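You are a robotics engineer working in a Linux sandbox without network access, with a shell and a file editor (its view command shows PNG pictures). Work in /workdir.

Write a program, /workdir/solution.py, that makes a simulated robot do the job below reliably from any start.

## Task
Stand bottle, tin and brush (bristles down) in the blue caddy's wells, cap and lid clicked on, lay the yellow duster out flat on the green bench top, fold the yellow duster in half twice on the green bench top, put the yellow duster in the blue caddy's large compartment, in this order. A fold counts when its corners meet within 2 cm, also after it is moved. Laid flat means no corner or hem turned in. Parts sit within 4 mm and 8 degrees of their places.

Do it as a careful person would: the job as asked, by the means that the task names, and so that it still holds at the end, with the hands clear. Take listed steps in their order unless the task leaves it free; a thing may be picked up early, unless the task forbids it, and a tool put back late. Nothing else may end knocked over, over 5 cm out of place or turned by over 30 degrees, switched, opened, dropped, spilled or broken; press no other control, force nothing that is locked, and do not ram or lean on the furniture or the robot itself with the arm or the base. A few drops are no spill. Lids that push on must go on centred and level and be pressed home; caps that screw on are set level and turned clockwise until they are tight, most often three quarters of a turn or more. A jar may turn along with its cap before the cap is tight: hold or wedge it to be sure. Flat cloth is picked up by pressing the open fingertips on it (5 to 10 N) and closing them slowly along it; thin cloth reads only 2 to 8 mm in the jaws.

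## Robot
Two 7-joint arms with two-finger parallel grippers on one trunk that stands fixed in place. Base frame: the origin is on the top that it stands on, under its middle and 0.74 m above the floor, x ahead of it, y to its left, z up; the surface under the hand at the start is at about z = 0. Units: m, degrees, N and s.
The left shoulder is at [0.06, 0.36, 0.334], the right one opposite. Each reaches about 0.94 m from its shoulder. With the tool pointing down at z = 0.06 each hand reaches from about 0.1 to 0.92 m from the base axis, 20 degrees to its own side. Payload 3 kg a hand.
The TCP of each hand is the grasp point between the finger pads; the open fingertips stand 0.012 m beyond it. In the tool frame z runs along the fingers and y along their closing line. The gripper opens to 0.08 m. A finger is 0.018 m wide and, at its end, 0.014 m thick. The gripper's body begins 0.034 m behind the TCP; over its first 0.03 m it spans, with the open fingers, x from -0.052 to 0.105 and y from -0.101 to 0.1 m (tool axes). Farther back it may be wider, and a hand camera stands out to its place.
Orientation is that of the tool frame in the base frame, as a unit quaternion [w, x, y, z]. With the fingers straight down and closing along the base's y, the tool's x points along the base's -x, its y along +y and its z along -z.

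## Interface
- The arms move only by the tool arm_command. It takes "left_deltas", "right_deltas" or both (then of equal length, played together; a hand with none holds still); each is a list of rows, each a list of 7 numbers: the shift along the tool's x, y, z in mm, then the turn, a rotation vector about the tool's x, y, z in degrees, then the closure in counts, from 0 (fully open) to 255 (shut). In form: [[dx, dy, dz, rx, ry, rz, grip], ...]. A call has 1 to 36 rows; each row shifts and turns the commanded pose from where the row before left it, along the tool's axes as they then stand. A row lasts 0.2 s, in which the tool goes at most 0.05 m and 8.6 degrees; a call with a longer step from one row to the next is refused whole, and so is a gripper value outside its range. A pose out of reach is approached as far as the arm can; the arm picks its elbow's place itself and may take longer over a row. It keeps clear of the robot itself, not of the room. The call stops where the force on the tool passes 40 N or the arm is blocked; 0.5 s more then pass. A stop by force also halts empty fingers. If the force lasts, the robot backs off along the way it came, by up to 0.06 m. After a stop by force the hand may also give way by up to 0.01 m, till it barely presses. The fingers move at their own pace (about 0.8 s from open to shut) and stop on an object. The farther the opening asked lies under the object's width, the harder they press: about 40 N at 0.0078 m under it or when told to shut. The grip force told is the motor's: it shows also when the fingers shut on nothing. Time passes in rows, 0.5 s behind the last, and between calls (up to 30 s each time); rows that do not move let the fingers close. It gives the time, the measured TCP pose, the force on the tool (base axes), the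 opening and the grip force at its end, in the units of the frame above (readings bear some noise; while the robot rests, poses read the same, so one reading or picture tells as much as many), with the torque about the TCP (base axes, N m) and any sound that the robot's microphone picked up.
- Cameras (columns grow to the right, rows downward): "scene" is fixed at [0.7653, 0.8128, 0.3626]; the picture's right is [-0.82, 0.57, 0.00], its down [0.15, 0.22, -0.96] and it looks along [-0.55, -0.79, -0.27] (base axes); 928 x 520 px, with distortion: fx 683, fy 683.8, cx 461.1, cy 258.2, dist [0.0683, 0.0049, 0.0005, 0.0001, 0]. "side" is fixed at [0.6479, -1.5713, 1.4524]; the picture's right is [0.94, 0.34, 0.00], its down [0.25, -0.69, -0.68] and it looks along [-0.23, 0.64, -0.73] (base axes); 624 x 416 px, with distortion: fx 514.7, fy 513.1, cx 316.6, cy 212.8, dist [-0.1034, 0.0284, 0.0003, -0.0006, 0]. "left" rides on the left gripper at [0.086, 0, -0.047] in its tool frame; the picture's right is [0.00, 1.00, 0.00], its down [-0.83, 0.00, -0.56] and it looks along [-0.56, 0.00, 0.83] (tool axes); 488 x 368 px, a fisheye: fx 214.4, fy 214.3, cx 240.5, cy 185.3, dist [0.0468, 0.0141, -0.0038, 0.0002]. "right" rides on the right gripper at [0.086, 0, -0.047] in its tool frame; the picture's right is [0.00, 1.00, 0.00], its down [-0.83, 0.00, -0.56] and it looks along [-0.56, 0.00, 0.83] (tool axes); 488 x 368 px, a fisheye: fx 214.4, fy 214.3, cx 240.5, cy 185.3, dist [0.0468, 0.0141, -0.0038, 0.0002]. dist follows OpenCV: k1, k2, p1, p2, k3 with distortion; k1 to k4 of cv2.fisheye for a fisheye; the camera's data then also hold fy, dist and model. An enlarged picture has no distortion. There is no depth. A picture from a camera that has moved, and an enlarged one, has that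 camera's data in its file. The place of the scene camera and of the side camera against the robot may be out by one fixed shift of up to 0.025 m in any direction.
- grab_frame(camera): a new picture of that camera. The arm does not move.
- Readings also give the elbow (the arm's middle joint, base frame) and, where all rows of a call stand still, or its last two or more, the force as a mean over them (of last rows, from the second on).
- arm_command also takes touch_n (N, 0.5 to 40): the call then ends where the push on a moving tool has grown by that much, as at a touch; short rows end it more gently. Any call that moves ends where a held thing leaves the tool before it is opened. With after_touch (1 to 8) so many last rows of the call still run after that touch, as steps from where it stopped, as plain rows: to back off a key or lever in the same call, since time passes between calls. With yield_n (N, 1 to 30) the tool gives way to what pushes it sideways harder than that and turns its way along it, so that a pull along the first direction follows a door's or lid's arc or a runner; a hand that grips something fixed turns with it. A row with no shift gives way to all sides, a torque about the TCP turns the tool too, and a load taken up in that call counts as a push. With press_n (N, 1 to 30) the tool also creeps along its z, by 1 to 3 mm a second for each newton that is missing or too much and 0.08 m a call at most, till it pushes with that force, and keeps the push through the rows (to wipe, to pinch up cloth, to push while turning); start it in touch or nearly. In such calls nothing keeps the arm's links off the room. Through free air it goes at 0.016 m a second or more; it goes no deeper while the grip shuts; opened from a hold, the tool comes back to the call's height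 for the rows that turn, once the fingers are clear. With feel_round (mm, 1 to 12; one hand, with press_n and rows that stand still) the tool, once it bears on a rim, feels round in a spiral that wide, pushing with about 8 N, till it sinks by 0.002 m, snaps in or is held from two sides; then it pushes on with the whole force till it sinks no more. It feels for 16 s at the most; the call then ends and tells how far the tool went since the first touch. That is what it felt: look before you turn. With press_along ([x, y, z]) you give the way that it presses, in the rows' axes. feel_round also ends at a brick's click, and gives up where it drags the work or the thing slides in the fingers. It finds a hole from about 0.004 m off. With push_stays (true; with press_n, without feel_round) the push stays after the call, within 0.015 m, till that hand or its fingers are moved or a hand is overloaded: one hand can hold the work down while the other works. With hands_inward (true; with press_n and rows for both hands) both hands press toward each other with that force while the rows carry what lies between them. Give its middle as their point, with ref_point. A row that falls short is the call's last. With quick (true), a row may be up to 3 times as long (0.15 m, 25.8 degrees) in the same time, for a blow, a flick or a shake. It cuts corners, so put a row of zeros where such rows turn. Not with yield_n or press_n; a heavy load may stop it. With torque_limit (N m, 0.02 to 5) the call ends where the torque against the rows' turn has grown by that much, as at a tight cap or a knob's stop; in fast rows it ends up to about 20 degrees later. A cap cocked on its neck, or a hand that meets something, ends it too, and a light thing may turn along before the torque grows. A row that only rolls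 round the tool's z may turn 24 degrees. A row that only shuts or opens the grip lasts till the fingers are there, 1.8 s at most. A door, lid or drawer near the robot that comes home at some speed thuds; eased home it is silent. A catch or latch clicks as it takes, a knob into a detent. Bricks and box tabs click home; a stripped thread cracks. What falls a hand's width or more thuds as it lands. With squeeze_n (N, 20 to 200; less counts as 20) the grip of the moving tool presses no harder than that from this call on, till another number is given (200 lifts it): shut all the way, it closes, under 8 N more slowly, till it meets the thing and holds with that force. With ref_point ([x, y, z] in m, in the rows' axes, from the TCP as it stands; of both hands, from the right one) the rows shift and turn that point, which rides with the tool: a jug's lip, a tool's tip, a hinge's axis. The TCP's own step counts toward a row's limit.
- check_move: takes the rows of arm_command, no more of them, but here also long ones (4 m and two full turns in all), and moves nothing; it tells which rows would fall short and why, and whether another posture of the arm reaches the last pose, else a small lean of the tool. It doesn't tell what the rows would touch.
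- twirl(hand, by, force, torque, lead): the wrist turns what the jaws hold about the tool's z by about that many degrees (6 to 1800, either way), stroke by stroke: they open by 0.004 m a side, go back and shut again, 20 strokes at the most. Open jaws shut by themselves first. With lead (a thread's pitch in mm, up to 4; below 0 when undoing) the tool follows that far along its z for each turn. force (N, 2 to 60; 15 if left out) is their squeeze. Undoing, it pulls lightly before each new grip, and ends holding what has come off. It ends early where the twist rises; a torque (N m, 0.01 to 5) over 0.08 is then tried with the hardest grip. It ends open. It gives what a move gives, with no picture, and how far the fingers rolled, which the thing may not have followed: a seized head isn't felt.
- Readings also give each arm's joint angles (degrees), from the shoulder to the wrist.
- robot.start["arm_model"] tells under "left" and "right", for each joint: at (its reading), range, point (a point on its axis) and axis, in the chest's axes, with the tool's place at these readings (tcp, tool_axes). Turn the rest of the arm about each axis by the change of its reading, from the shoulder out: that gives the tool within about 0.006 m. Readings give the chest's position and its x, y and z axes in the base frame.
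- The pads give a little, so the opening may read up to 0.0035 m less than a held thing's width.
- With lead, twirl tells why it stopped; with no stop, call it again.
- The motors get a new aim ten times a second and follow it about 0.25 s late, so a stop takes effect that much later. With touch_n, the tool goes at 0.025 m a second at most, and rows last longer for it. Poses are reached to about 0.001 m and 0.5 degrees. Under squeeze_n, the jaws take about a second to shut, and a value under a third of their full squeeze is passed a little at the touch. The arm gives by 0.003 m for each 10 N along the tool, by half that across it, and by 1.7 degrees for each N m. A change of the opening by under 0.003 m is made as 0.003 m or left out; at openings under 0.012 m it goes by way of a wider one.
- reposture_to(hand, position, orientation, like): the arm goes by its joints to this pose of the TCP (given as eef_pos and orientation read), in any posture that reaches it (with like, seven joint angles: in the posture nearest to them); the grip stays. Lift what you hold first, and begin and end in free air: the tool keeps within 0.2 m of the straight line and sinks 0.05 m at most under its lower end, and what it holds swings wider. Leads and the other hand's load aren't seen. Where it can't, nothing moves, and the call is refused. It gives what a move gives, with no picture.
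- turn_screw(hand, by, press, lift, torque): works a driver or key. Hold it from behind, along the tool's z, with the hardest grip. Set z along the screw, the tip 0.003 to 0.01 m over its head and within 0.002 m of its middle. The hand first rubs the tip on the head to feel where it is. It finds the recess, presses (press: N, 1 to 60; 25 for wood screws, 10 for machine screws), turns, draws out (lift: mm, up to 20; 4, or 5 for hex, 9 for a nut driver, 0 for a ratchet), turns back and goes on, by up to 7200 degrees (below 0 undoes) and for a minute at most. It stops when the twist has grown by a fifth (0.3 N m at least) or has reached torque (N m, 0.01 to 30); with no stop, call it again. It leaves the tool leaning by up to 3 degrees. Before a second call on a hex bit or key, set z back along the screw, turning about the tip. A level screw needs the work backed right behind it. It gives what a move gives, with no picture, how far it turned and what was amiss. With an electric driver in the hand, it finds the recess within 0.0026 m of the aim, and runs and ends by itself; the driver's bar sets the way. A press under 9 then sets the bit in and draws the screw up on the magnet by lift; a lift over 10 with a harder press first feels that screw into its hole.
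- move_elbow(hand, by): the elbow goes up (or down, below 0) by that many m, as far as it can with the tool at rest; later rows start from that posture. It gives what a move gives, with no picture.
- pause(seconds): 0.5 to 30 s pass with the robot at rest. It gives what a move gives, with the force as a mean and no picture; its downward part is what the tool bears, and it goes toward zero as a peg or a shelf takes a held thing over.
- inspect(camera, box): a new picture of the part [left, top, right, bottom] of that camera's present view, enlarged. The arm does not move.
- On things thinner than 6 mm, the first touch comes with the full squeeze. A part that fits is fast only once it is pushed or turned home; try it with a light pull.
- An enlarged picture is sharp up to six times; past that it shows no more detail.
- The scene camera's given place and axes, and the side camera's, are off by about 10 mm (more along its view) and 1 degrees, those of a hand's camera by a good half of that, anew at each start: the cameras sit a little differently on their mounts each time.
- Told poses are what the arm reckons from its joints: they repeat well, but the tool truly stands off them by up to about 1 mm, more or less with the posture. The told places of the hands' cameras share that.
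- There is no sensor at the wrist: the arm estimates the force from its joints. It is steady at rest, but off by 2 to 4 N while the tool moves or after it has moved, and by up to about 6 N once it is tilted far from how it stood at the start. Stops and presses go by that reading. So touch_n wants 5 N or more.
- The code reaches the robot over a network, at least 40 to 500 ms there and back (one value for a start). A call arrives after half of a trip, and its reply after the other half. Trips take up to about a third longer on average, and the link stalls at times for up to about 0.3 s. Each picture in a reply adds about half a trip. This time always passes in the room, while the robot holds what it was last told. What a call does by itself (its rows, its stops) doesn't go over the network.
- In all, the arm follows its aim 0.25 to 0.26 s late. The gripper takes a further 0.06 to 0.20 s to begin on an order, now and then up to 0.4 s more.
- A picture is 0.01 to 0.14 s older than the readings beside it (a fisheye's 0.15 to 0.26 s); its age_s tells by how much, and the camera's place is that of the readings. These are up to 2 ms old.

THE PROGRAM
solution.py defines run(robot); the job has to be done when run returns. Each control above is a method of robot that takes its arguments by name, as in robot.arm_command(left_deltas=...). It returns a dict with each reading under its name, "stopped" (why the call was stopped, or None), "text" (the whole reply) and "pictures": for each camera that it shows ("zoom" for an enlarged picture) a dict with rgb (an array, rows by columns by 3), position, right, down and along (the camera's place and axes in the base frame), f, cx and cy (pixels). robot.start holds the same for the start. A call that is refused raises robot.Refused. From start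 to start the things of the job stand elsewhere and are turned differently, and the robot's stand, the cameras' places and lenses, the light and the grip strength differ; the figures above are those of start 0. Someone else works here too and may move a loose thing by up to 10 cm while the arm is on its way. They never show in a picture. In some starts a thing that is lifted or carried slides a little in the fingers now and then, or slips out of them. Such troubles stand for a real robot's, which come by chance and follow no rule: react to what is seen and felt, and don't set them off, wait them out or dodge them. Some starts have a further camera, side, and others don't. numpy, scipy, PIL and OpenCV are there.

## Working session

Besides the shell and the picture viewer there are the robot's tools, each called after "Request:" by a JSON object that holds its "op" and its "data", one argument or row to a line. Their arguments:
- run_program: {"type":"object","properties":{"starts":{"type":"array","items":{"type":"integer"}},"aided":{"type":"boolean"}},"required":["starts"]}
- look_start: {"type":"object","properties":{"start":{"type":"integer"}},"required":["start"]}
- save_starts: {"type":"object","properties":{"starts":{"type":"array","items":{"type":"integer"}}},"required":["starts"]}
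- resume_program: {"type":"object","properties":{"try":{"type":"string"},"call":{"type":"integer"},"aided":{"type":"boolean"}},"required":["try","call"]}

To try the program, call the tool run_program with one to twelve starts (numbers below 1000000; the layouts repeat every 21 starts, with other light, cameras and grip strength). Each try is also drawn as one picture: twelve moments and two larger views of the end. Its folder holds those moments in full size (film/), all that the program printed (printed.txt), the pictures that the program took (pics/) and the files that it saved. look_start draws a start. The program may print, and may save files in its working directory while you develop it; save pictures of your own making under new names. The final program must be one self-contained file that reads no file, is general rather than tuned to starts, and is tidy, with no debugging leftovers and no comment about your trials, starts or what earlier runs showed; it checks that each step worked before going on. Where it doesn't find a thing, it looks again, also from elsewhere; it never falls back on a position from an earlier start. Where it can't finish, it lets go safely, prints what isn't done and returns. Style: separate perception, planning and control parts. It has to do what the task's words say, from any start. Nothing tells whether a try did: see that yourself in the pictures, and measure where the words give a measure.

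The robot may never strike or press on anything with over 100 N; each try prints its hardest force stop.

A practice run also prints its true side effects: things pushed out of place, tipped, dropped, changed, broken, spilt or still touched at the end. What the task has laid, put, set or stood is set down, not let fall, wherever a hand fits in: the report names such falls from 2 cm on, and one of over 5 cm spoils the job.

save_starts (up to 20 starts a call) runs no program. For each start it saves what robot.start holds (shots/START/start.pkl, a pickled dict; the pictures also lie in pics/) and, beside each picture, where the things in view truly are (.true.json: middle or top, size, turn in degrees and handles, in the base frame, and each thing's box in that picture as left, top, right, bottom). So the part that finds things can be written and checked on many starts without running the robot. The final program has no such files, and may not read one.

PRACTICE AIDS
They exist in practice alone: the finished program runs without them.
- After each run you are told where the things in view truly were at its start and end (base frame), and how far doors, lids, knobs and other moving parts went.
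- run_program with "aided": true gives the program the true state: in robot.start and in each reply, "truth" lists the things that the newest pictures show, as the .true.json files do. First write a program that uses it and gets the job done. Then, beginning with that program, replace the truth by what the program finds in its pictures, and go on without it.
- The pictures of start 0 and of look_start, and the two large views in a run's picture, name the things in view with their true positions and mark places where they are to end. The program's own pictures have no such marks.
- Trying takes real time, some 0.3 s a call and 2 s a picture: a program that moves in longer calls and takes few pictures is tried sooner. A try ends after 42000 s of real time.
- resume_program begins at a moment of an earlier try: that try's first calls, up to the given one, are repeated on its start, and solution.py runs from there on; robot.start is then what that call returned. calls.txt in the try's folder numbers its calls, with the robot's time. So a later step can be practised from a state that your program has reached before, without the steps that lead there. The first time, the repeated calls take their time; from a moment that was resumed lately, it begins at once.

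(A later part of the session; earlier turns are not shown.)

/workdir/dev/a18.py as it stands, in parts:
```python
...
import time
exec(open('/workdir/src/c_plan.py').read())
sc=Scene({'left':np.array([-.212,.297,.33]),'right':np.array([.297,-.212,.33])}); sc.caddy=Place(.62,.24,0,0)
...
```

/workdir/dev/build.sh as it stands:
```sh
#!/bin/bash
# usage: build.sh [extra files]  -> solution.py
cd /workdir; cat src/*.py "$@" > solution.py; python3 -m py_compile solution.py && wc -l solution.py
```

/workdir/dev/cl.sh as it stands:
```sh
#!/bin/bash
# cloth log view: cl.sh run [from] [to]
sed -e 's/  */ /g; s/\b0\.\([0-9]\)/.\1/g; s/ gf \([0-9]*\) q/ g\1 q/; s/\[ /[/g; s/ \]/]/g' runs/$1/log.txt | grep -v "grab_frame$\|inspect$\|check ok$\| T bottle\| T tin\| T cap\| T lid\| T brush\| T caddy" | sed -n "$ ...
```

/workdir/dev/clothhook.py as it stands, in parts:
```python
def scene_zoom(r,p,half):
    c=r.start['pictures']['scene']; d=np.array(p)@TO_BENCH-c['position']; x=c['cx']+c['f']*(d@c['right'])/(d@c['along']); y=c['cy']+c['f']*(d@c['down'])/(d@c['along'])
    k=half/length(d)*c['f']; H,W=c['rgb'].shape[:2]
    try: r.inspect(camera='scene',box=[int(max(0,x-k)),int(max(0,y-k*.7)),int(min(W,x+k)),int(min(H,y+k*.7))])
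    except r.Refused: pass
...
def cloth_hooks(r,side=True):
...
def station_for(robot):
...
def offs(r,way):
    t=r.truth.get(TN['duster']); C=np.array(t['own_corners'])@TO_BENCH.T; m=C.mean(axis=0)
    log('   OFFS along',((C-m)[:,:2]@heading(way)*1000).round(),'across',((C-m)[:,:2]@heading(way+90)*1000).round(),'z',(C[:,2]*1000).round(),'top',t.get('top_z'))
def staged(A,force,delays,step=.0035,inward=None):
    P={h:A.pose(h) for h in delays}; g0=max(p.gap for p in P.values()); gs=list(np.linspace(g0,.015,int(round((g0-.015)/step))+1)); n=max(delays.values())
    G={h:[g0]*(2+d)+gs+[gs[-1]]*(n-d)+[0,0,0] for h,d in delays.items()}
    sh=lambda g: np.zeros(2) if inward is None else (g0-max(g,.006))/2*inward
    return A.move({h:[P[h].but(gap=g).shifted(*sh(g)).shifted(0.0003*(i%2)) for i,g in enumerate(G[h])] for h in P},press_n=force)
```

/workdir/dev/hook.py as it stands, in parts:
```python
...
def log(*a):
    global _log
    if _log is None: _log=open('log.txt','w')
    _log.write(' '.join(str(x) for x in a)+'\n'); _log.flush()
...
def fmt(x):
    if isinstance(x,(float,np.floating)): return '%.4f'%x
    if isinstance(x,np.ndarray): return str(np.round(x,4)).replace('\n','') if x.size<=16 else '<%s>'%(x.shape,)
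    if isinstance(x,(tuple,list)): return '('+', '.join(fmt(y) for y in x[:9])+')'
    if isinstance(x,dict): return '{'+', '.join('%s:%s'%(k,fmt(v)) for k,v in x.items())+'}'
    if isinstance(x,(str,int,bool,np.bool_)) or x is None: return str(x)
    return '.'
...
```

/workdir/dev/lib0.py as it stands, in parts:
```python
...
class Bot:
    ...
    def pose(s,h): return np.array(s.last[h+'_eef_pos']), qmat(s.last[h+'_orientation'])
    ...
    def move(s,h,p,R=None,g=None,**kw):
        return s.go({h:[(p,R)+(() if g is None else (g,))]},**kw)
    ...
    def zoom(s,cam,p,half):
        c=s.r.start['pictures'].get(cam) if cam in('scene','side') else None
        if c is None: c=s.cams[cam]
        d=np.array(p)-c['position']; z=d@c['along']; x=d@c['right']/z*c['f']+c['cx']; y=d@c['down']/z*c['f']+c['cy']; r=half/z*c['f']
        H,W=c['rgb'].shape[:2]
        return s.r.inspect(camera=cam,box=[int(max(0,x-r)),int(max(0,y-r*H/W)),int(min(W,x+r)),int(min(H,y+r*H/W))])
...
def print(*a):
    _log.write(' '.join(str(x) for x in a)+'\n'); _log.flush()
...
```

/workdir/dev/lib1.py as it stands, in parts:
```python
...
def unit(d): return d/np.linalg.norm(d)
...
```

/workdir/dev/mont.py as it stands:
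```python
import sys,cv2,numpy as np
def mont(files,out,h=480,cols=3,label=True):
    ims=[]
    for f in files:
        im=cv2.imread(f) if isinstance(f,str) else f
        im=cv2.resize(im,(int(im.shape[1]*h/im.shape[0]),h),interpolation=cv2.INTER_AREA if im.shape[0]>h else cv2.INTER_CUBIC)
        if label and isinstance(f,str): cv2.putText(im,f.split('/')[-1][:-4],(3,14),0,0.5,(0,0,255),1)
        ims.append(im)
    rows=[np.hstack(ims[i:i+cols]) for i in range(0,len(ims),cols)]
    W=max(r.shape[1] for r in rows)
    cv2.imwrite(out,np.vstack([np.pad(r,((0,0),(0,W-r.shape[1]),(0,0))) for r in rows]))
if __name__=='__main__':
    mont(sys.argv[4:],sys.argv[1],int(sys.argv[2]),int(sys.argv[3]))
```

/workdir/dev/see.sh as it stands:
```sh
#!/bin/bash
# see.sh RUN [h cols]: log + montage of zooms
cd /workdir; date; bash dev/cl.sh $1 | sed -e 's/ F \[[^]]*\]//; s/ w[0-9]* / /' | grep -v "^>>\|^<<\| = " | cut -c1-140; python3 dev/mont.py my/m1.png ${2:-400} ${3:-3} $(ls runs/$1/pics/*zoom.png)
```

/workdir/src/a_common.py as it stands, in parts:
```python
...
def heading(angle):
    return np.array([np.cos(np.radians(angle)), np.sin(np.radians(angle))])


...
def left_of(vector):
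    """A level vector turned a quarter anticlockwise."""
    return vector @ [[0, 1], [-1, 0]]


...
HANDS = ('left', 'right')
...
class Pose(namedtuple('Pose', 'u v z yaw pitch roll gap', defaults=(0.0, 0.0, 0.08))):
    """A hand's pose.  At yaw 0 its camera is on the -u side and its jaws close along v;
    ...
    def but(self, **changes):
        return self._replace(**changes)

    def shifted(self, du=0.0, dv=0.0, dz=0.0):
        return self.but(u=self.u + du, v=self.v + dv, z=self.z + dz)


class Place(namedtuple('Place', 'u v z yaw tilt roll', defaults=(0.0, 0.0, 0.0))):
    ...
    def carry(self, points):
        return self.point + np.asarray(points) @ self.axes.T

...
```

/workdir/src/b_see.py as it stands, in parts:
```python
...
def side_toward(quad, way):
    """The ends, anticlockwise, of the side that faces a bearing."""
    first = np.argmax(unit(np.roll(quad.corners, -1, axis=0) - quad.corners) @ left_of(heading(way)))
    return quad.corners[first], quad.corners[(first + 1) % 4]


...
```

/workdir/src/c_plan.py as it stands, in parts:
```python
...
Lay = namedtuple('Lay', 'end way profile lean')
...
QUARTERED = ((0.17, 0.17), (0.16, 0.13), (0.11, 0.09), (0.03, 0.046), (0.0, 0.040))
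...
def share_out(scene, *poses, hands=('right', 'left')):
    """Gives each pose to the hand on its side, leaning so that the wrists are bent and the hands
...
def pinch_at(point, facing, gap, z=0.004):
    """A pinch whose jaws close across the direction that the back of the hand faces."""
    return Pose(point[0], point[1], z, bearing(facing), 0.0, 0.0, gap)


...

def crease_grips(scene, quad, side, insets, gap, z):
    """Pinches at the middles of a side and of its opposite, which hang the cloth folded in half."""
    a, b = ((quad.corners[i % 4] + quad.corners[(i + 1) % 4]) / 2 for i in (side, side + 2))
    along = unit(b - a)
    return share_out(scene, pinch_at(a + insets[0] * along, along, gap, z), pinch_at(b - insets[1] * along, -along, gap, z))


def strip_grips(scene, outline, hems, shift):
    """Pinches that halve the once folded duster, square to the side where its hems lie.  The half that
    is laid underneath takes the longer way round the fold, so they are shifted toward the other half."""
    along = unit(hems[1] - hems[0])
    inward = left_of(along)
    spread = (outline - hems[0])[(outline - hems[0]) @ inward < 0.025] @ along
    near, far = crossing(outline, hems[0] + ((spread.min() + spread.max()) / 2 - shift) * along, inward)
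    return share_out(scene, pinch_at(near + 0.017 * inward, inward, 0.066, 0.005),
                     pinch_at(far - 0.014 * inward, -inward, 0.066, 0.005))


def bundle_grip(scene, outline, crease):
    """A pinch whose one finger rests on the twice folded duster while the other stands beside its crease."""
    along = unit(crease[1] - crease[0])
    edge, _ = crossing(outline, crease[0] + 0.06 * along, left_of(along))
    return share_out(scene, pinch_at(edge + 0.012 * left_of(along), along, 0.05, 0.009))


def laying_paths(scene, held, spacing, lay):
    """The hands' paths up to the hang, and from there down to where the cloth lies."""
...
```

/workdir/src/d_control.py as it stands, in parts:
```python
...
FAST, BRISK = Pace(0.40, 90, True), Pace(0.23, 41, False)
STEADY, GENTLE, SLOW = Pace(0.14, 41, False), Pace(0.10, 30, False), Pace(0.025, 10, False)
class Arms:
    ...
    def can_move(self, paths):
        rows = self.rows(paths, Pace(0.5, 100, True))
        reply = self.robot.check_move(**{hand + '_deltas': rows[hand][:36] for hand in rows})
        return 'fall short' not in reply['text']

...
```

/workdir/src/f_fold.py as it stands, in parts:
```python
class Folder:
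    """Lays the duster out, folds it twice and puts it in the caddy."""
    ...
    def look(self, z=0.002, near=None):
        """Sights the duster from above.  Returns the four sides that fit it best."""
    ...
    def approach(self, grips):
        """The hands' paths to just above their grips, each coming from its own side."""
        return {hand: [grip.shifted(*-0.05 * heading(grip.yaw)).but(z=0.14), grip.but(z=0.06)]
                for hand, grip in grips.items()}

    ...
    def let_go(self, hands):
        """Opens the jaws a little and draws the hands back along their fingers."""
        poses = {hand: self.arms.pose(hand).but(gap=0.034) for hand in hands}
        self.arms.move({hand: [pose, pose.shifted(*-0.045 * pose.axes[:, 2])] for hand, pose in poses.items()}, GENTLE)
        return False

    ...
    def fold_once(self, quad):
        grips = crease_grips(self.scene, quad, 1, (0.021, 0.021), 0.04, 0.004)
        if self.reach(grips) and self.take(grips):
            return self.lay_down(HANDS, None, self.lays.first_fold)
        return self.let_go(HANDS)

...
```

```bash
cd /workdir && bash dev/see.sh 036_start8 400 4
```

```text
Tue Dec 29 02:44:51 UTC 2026
 T duster [[.47, .254, .003], [.467, .247, .001], [.17, .248, .005], [.173, .252, .004]] open .5 .015
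 #1 t141.8 l [.0997 .5395 .2201] [-34.9 -0. -.3] gap .0798 g0 q [-20 -18 28 155 13 42 -82]
 #1 t141.8 r [.2768 .3592 .3254] [132.6 20. -.1] gap .0801 g0 q [49 14 2 99 -12 84 -33]
 PAIRS 01:7/8 02:300/300 03:297/297 12:296/296 13:293/294 23:5/5 open .5
 QUAD [[.17, .249], [.464, .25], [.473, .391], [.17, .394]] sides [294. 142. 303. 145.] dent 4 skew 6
{right:(.3189, .2655, .0170, 90.1015, 0, .0000, .0660), left:(.3187, .3802, .0170, -89.8985, 0, .0000, .0660)}
 #4 t146.0 l [.3193 .3796 .0611] [-90.2 -.1 -.1] gap .0658 g0 q [3 31 30 128 -31 29 -78]
 #4 t146.0 r [.3193 .264 .0601] [90. .1 -0.] gap .0661 g0 q [46 20 -4 141 4 19 -6]
 #5 t147.7 l [.3183 .3799 .0163] [-89.8 -.2 -.2] gap .0658 g0 q [7 37 25 125 -36 25 -74]
 #5 t147.7 r [.3183 .2663 .0172] [90.2 .1 -0.] gap .0661 g0 q [46 27 -2 139 4 14 -6]
 T duster [[.47, .254, .003], [.466, .248, .001], [.17, .25, .007], [.173, .252, .006]] open .5 .015
 #6 t162.5 l [.3205 .3806 .0144] [-89.4 0. -.3] gap .0056 g4 q [8 37 24 125 -36 25 -73]
 #6 t162.5 r [.3181 .2681 .0149] [90.4 -.2 .2] gap .0067 g3 q [46 28 -2 138 4 14 -6]
 T duster [[.443, .254, .003], [.437, .249, .001], [.2, .251, .007], [.203, .254, .005]] open .4 .031
 #8 t168.2 l [.1869 .2501 .1662] [-45.3 0. 35.1] gap .0036 g27 q [-39 36 80 138 -11 62 -35]
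 #8 t168.2 r [.2702 .1681 .1661] [134.7 -.4 -35.4] gap .0039 g28 q [39 4 0 141 24 66 -66]
 T duster [[.264, .162, .02], [.272, .153, .036], [.257, .132, .045], [.257, .141, .041]] open .1 .179
 T duster [[.264, .162, .02], [.272, .153, .036], [.257, .131, .045], [.255, .141, .041]] open .1 .179
 OFFS along [12. 11. -15. -9.] across [10. -2. -7. 1.] z [20. 36. 45. 41.] top .179
 #10 t173.7 l [.309 .3712 .0393] [-45.3 0. 35.1] gap .0036 g28 q [-29 84 73 102 -55 86 -25]
 #10 t173.7 r [.3916 .2899 .039] [135.2 -.3 -34.8] gap .0039 g28 q [33 38 -4 109 21 66 -75]
 T duster [[.316, .214, .008], [.323, .203, .007], [.315, .19, .009], [.315, .195, .005]] open .24 .052
 T duster [[.316, .214, .008], [.322, .202, .007], [.315, .19, .009], [.315, .195, .005]] open .24 .052
 OFFS along [9. 5. -9. -5.] across [11. -2. -6. -2.] z [8. 7. 9. 5.] top .052
 #12 t176.8 l [.327 .3895 .0761] [-45.3 0. 35.1] gap .0336 g0 q [-28 84 77 97 -53 91 -26]
 #12 t176.8 r [.4099 .3075 .0767] [134.9 -.1 -34.8] gap .0339 g0 q [32 36 -5 104 19 72 -74]
 T duster [[.316, .214, .008], [.322, .202, .006], [.315, .189, .01], [.314, .194, .005]] open .26 .026
 OFFS along [10. 6. -9. -6.] across [11. -2. -6. -2.] z [8. 6. 10. 5.] top .026
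 #14 t180.1 l [.0996 .54 .2197] [-34.7 0. .2] gap .0801 g0 q [-92 75 104 148 -70 84 -23]
 #14 t180.1 r [.2535 .3265 .3259] [134.7 20.2 .1] gap .0795 g0 q [55 9 -1 106 -12 82 -33]
 #15 t184.7 swing l [.0998 .54 .2205] [-35. -.2 -.1] gap .0801 g0 q [2 -16 6 155 2 41 -75]
 PAIRS 01:14/14 02:25/26 03:21/21 12:16/16 13:12/12 23:5/7 open .26
 QUAD [[.211, .29], [.315, .189], [.423, .29], [.319, .397]] sides [145. 148. 148. 152.] dent 7 skew 3
 OFFS along [10. 6. -9. -6.] across [11. -2. -6. -2.] z [8. 6. 10. 5.] top .026
{right:(.3722, .3250, .0210, 134.1731, 0, .0000, .0500)}
 #19 t189.7 r [.3716 .3253 .0597] [134. -.2 -0.] gap .0496 g0 q [43 27 -5 128 6 25 -56]
 #20 t191.3 r [.3722 .3258 .0215] [134. -.2 -0.] gap .0496 g0 q [42 32 -4 126 6 21 -56]
 T duster [[.316, .214, .008], [.322, .202, .006], [.315, .189, .011], [.314, .194, .007]] open .26 .026
 T duster [[.316, .214, .007], [.322, .202, .006], [.315, .189, .011], [.314, .194, .006]] open .26 .028
 #22 t195.7 r [.358 .3118 .0156] [134. -0. .2] gap .0053 g5 q [43 32 -4 129 6 19 -55]
 T duster [[.32, .215, .007], [.327, .204, .007], [.32, .192, .012], [.318, .195, .006]] open .23 .029
 OFFS along [8. 5. -7. -7.] across [11. -2. -6. -2.] z [7. 7. 12. 6.] top .029
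 #24 t200.8 r [.5111 .2775 .1809] [90.3 -.1 -37.8] gap .0031 g28 q [21 22 -10 114 36 73 -54]
 T duster [[.479, .229, .04], [.51, .231, .048], [.476, .22, .061], [.477, .223, .059]] open .12 .192
 T duster [[.478, .229, .04], [.509, .232, .048], [.476, .22, .061], [.477, .223, .059]] open .12 .192
 OFFS along [-7. 24. -9. -8.] across [3. 6. -6. -3.] z [40. 48. 61. 59.] top .192
 #26 t205.2 r [.6805 .2775 .0426] [90.3 -.1 -38.3] gap .0031 g28 q [9 54 -12 81 36 80 -64]
 T duster [[.549, .218, .005], [.576, .204, .009], [.566, .208, .012], [.568, .211, .011]] open .25 .053
 T duster [[.549, .218, .005], [.576, .204, .01], [.566, .208, .012], [.568, .211, .011]] open .25 .053
 OFFS along [-16. 12. 1. 3.] across [7. -6. -2. 1.] z [5. 10. 12. 11.] top .053
 #28 t208.3 r [.7089 .278 .078] [90.3 -0. -38.2] gap .0342 g0 q [6 54 -12 74 34 86 -62]
 T duster [[.548, .218, .005], [.576, .205, .009], [.566, .209, .013], [.568, .211, .012]] open .27 .027
 #29 t210.9 l [.0996 .5409 .2193] [-35. -.1 -.1] gap .0801 g0 q [2 -16 6 155 2 41 -75]
 #29 t210.9 r [.61 .343 .326] [101.5 20.2 -.1] gap .0798 g0 q [35 28 -21 80 -3 89 -40]
 #30 t212.4 swing r [.6089 .342 .3258] [101.5 20.2 -.1] gap .0798 g0 q [31 27 -15 80 -6 89 -39]
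 PAIRS 01:31/31 02:21/22 03:21/22 12:10/11 13:10/10 23:3/3 open .27
 QUAD [[.55, .22], [.712, .228], [.683, .372], [.547, .35]] sides [163. 147. 138. 131.] dent 15 skew -2
 OFFS along [-16. 11. 2. 3.] across [8. -6. -2. 1.] z [5. 9. 13. 12.] top .027
```

View /workdir/my/m1.png

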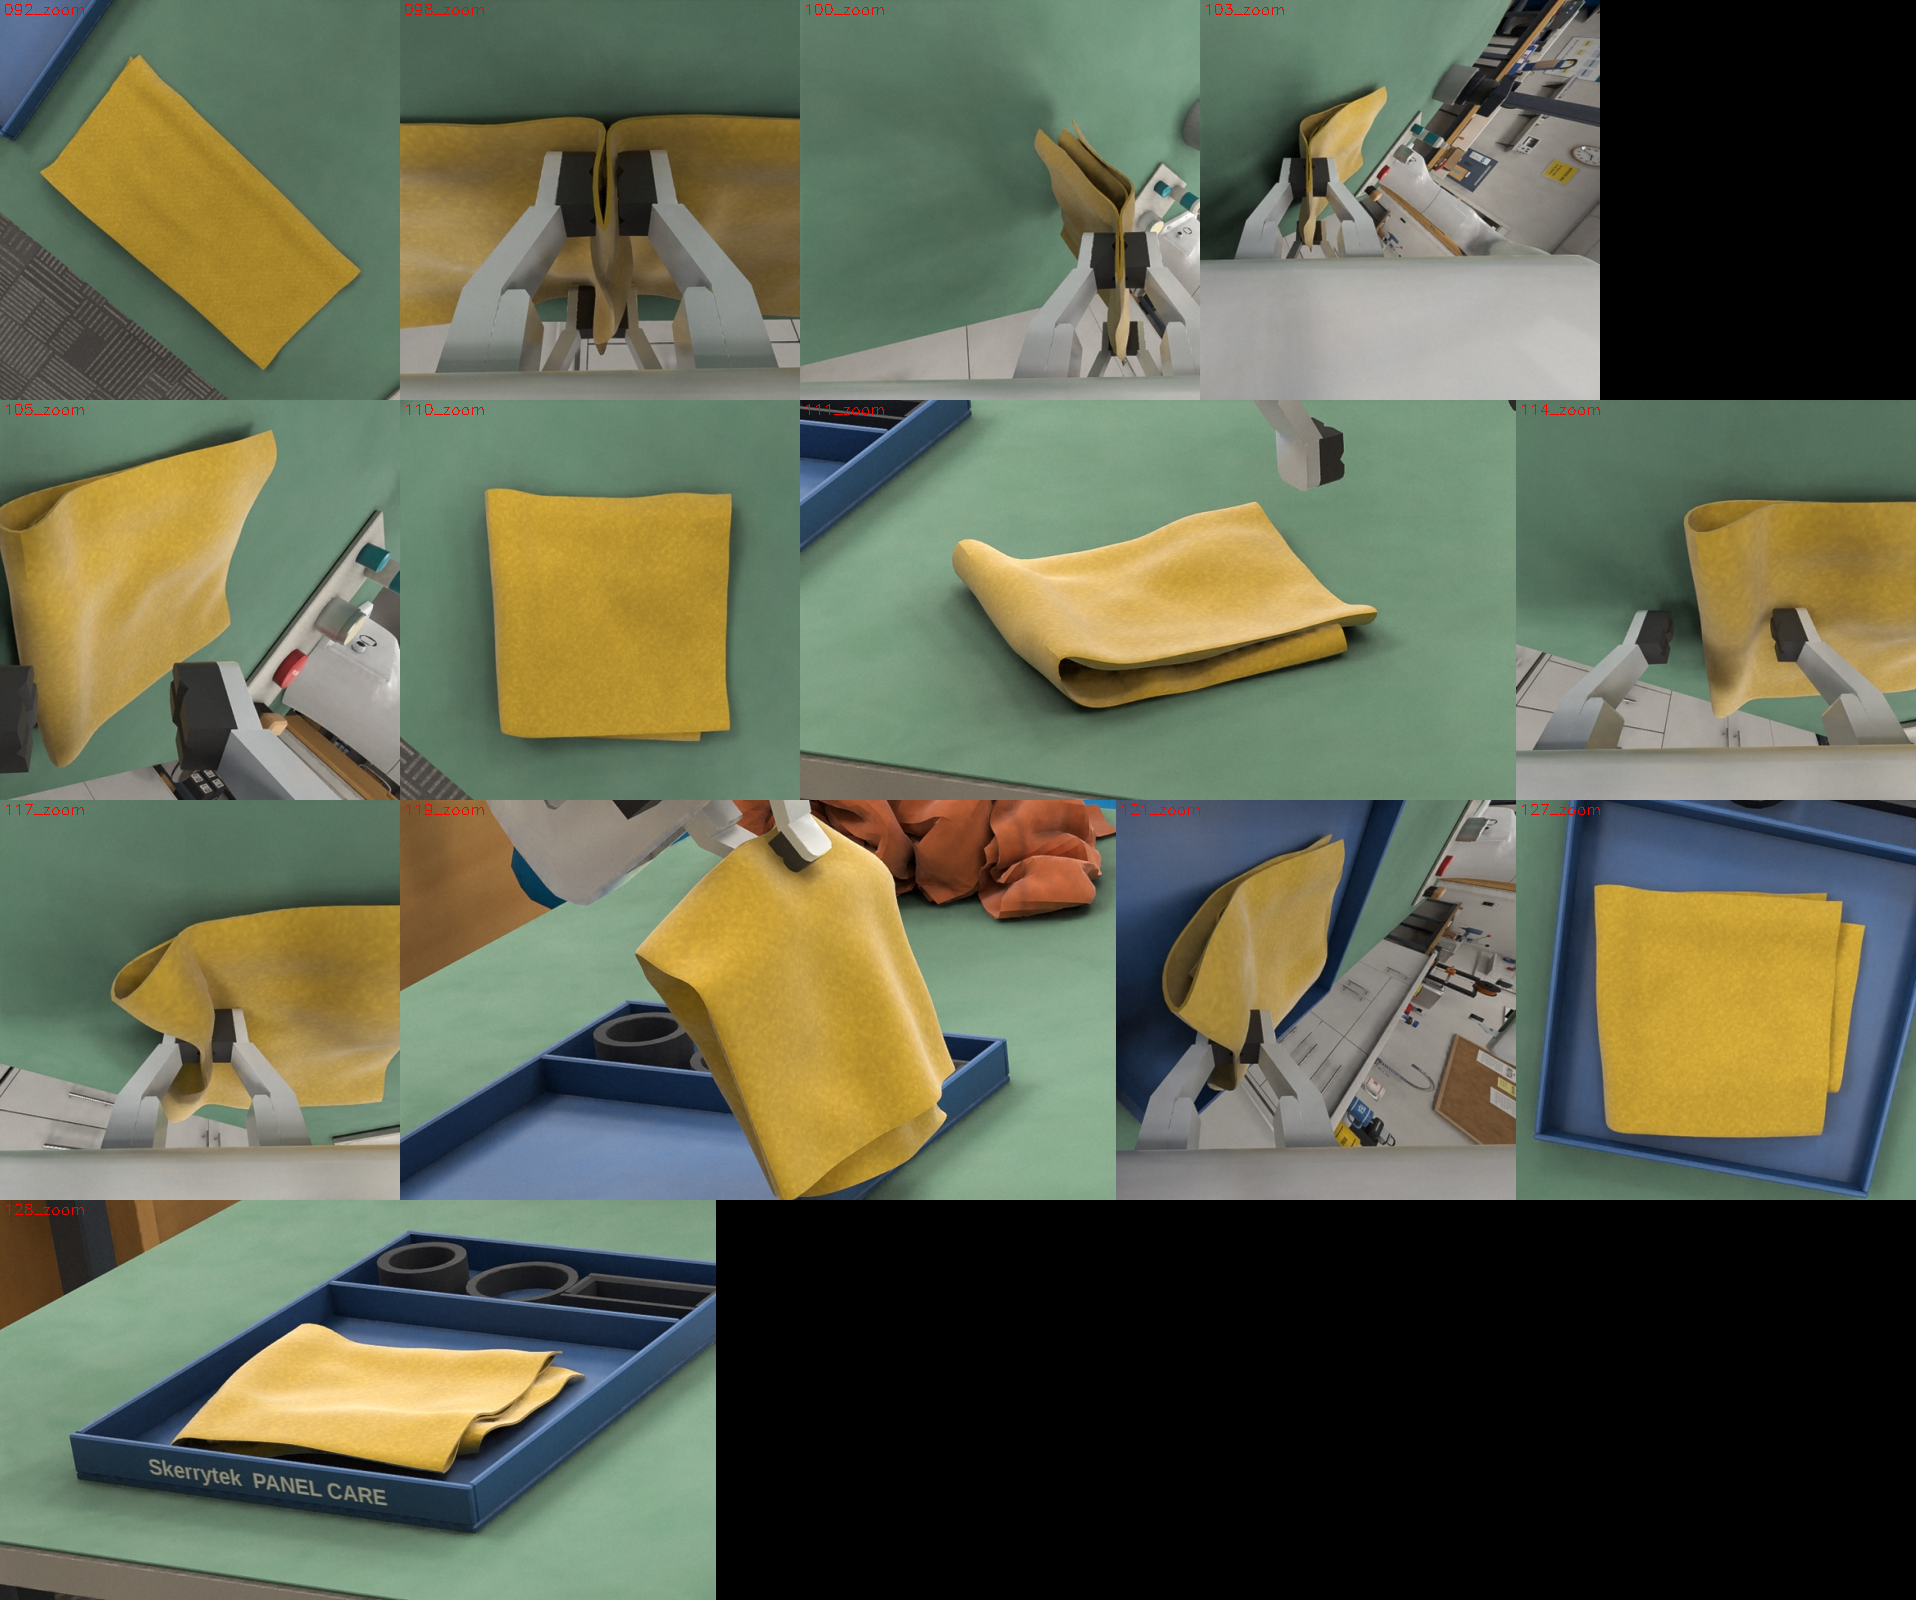

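```bash
cd /workdir && python3 -c "
from PIL import Image
import glob
for f in ['098','100','103','117']:
    im=Image.open('runs/036_start8/pics/%s_zoom.png'%f); print(im.size)
a=Image.open('runs/036_start8/pics/098_zoom.png'); W,H=a.size
o=Image.new('RGB',(1800,900))
o.paste(a.crop((W*.3,H*.22,W*.72,H*.64)).resize((900,900),Image.LANCZOS),(0,0))
b=Image.open('runs/036_start8/pics/100_zoom.png'); W,H=b.size
o.paste(b.crop((W*.5,H*.27,W*1,H*.77)).resize((900,900),Image.LANCZOS),(900,0))
o.save('my/m2.png')"
```

```text
(488, 488)
(488, 488)
(488, 488)
(488, 488)
```

View /workdir/my/m2.png

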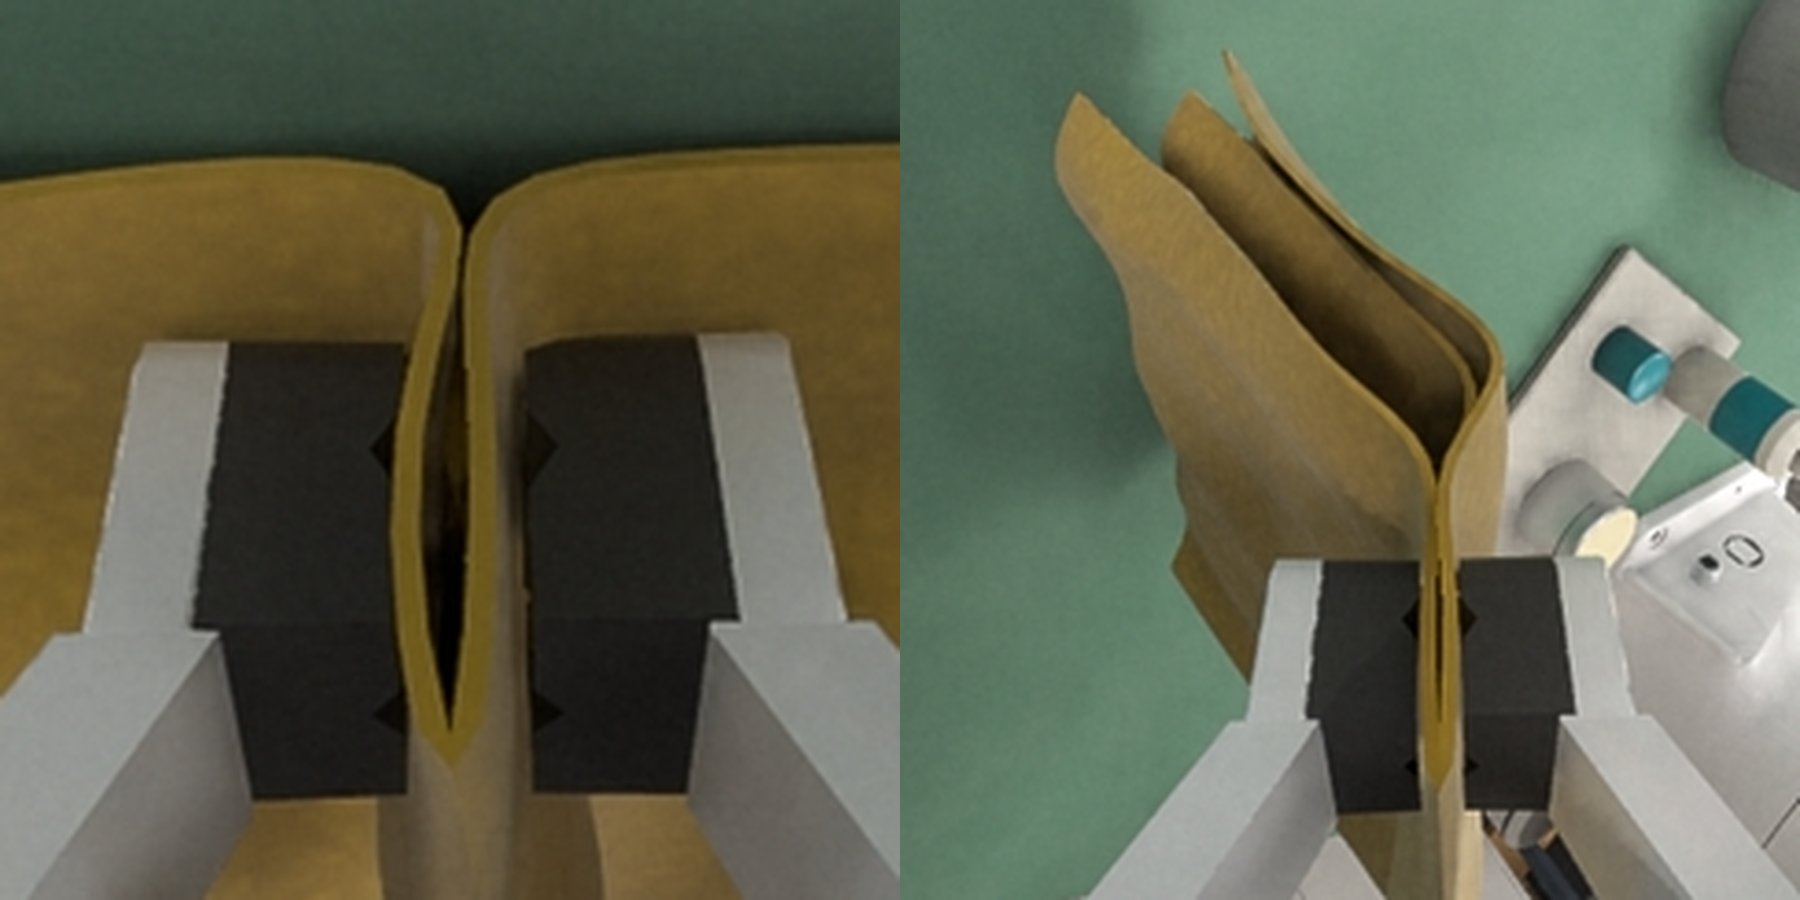

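```bash
cd /workdir && python3 dev/mont.py my/m1.png 488 3 runs/035_start8/pics/{098,105,106,109,111,117}_zoom.png
```

```text
(no output)
```

View /workdir/my/m1.png

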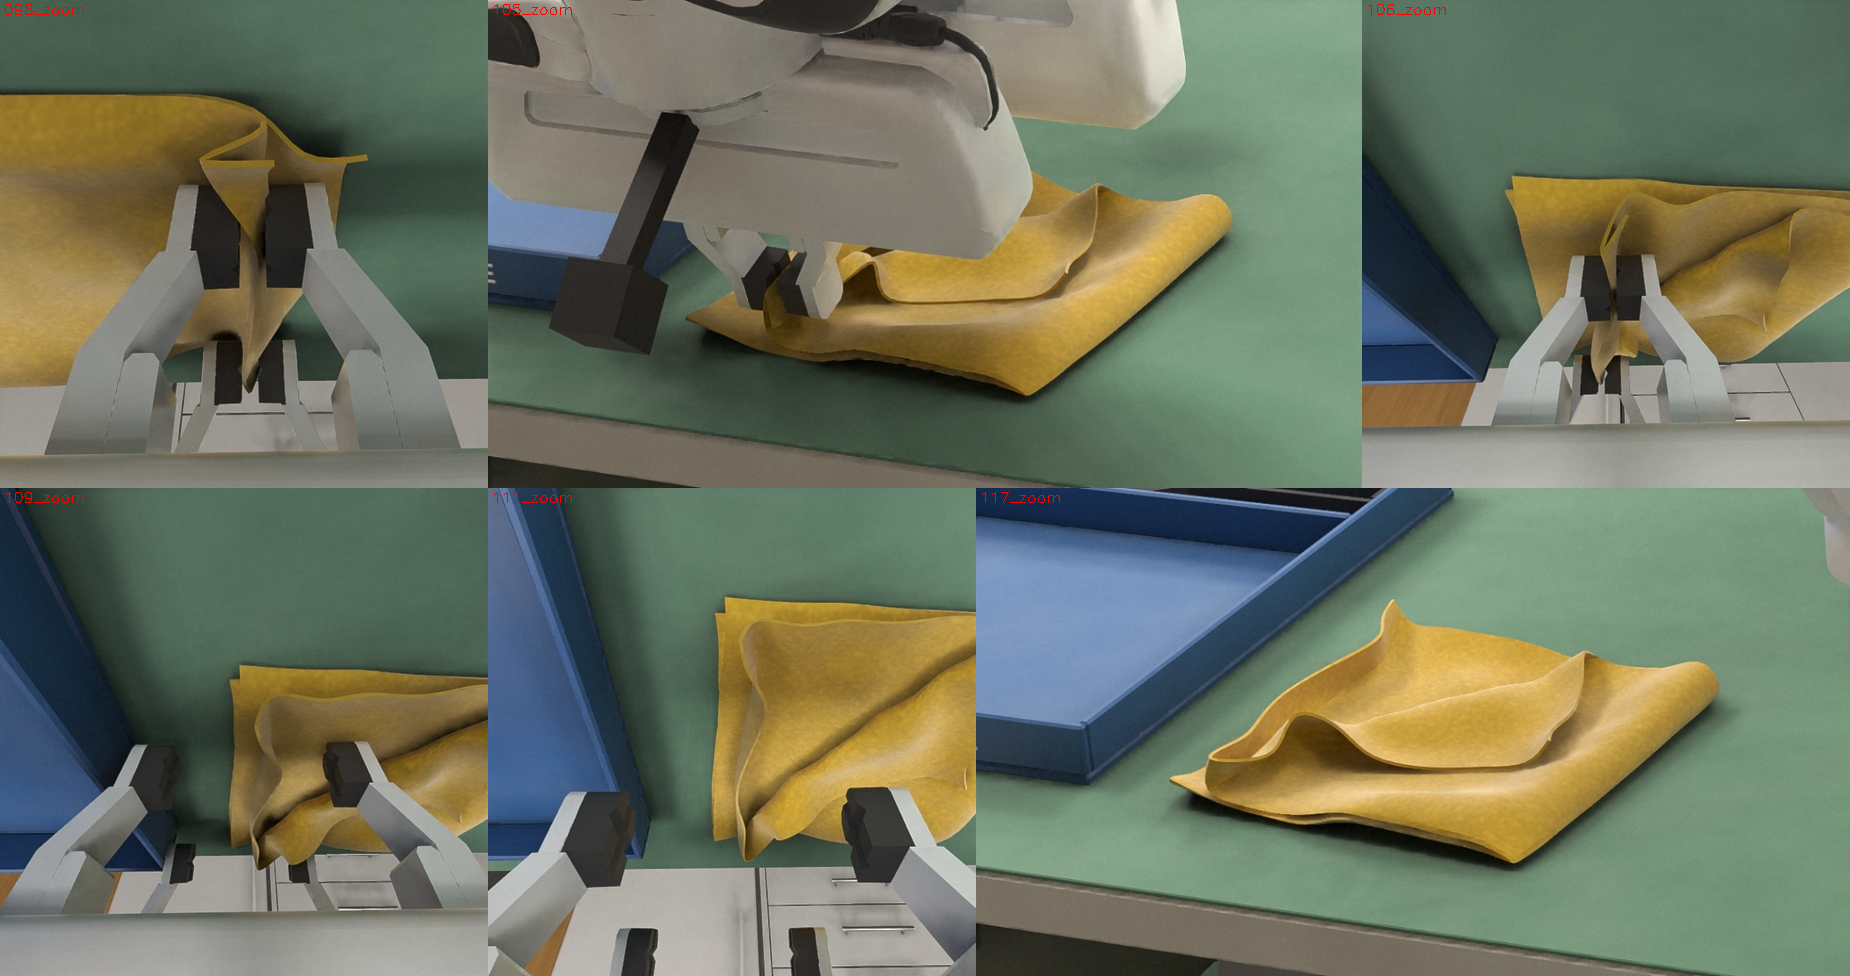

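```bash
cd /workdir
python3 - <<'EOF'
p='src/c_plan.py'; s=open(p).read()
a=s.index('def crease_grips'); b=s.index('def strip_grips')
s=s[:a]+'''def crease_grips(scene, quad, way):
    """Pinches at the middles of two opposite hems, which hang the duster folded in half.  The half that
    is laid underneath takes the longer way round the fold, so they are shifted toward the other half."""
    a, b = (np.mean(side_toward(quad, way + side), axis=0) - 0.0045 * heading(way) for side in (-90, 90))
    along = unit(b - a)
    return share_out(scene, pinch_at(a + 0.021 * along, along, 0.04), pinch_at(b - 0.021 * along, -along, 0.04))


'''+s[b:]
open(p,'w').write(s)
p='src/f_fold.py'; s=open(p).read()
s=s.replace("crease_grips(self.scene, quad, 1, (0.021, 0.021), 0.04, 0.004)","crease_grips(self.scene, quad, self.lays.first_fold.way)")
open(p,'w').write(s)
EOF
cat > dev/x37.py <<'EOF'
def run(robot):
    try:
        r,st=station_for(robot); cloth_hooks(r,False); f=Folder(st); A=f.arms
        q=f.look(); f.fold_once(q)
        q=f.look(.004,f.lays.spot+(0,.05))
        g=strip_grips(f.scene,f.outline,side_toward(q,-90),0.007); log(fmt(g))
        A.move(f.approach(g),FAST,rest=1); A.move(g,GENTLE)
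        staged(A,12,{'left':0,'right':4}); r.pause(seconds=1.0); f.eye.zoom(A.pose('right').point,.03)
        ok=[]
        for way,end in ((0,(.40,.27)),(15,(.40,.25)),(30,(.37,.22))):
            lay=Lay(np.array(end),way,QUARTERED,35)
            up,down=laying_paths(f.scene,{h:A.pose(h) for h in HANDS},None,lay)
            if A.can_move({h:up[h]+down[h] for h in HANDS}): ok.append((lay,up,down))
        lay,up,down=ok[0]; way=lay.way; mid=lay.end-.06*heading(way)
        A.move(up,STEADY,rest=2); f.eye.zoom(A.pose('right').point-[0,0,.05],.06); offs(r,way)
        A.move(down,GENTLE); f.eye.zoom(A.pose('right').point-[.03,0,.02],.08); offs(r,way)
        f.let_go(HANDS); f.eye.zoom(np.append(mid,.01),.1); offs(r,way)
        q=f.look(.006,mid); offs(r,way); scene_zoom(r,[*mid,.01],.13)
        c=side_toward(q,way); g=bundle_grip(f.scene,f.outline,c); log(fmt(g))
        A.move(f.approach(g),FAST,rest=1); A.move(g,GENTLE)
        staged(A,8,{'right':0},.005,left_of(unit(c[1]-c[0]))); r.pause(seconds=1.0); f.eye.zoom(A.pose('right').point,.09); offs(r,way)
        p=A.pose('right'); e=f.scene.caddy.carry([.066,.035,0]); y=90+f.scene.caddy.yaw
        path=[p.shifted(*.02*heading(way)).but(z=.03,roll=-15),p.shifted(*.04*heading(way)).but(z=.062,roll=-35,yaw=(p.yaw+y)/2),Pose(e[0]-.15,e[1],.062,y,8,-35,0)]
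        A.move({'right':path},GENTLE); scene_zoom(r,A.pose('right').point-[.04,0,.03],.13); offs(r,0)
        A.move({'right':[Pose(e[0]-.04,e[1],.055,y,8,-35,0),Pose(e[0],e[1],.042,y,8,-35,0)]},GENTLE); f.eye.zoom(A.pose('right').point-[.05,0,.02],.1); offs(r,0)
        f.let_go(['right']); q=f.look(.01,e[:2]-(.06,0)); offs(r,0); scene_zoom(r,[.62,.28,.01],.15)
    except Exception: log(traceback.format_exc()); print('crash')
EOF
bash dev/build.sh dev/hook.py dev/clothhook.py dev/x37.py
```

```text
1523 solution.py
```

Request:
{"op": "resume_program", "data": {
  "try": "031_start8",
  "call": 51,
  "aided": true
}}

```text
start 8: the program ran to its end; ended at 211 s after 48 calls; force stops 0; side effects: none; picture: runs/037_start8/film.png
truly, at the start (base frame, m): spray bottle middle [0.05, 0.149, 0.051], turned 134.0 degrees; polish tin middle [0.136, 0.182, 0.025], turned 134.0 degrees; grille brush middle [0.241, 0.283, 0.025], turned 134.0 degrees; teal cap middle [0.106, 0.105, 0.02], turned 134.0 degrees; red lid middle [0.194, 0.238, 0.014], turned 134.0 degrees; yellow duster middle [0.354, -0.015, 0.019], its own corners [[0.332, -0.123, 0.001], [0.287, -0.022, 0.001], [0.302, -0.011, 0.013], [0.46, -0.025, 0.001]], 25% lying open; green bench top top [0.247, -0.177, 0.0], turned 135.0 degrees; blue caddy's large compartment top [0.636, -0.24, 0.004], turned 135.0 degrees; blue caddy middle [0.608, -0.269, 0.013], turned 135.0 degrees; care kit board middle [0.157, 0.203, 0.004], turned 134.0 degrees; side rail middle [0.476, -0.167, -0.172], turned -45.0 degrees
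truly, at the end (base frame, m): spray bottle middle [0.05, 0.149, 0.051], turned 134.0 degrees; polish tin middle [0.136, 0.182, 0.025], turned 134.0 degrees; grille brush middle [0.241, 0.283, 0.025], turned 134.0 degrees; teal cap middle [0.106, 0.105, 0.02], turned 134.0 degrees; red lid middle [0.194, 0.238, 0.014], turned 134.0 degrees; yellow duster middle [0.62, -0.218, 0.016], its own corners [[0.541, -0.147, 0.005], [0.567, -0.304, 0.008], [0.52, -0.245, 0.005], [0.534, -0.189, 0.039]], 30% lying open; green bench top top [0.247, -0.177, 0.0], turned 135.0 degrees; blue caddy's large compartment top [0.636, -0.24, 0.004], turned 135.0 degrees; blue caddy middle [0.608, -0.269, 0.013], turned 135.0 degrees; care kit board middle [0.157, 0.203, 0.004], turned 134.0 degrees
truly, parts that move: brown postal box left front ear turns from 90 (shut) to 0 (open) degrees: -0 at the start, -0 to -0 on the way, -0 at the end
```

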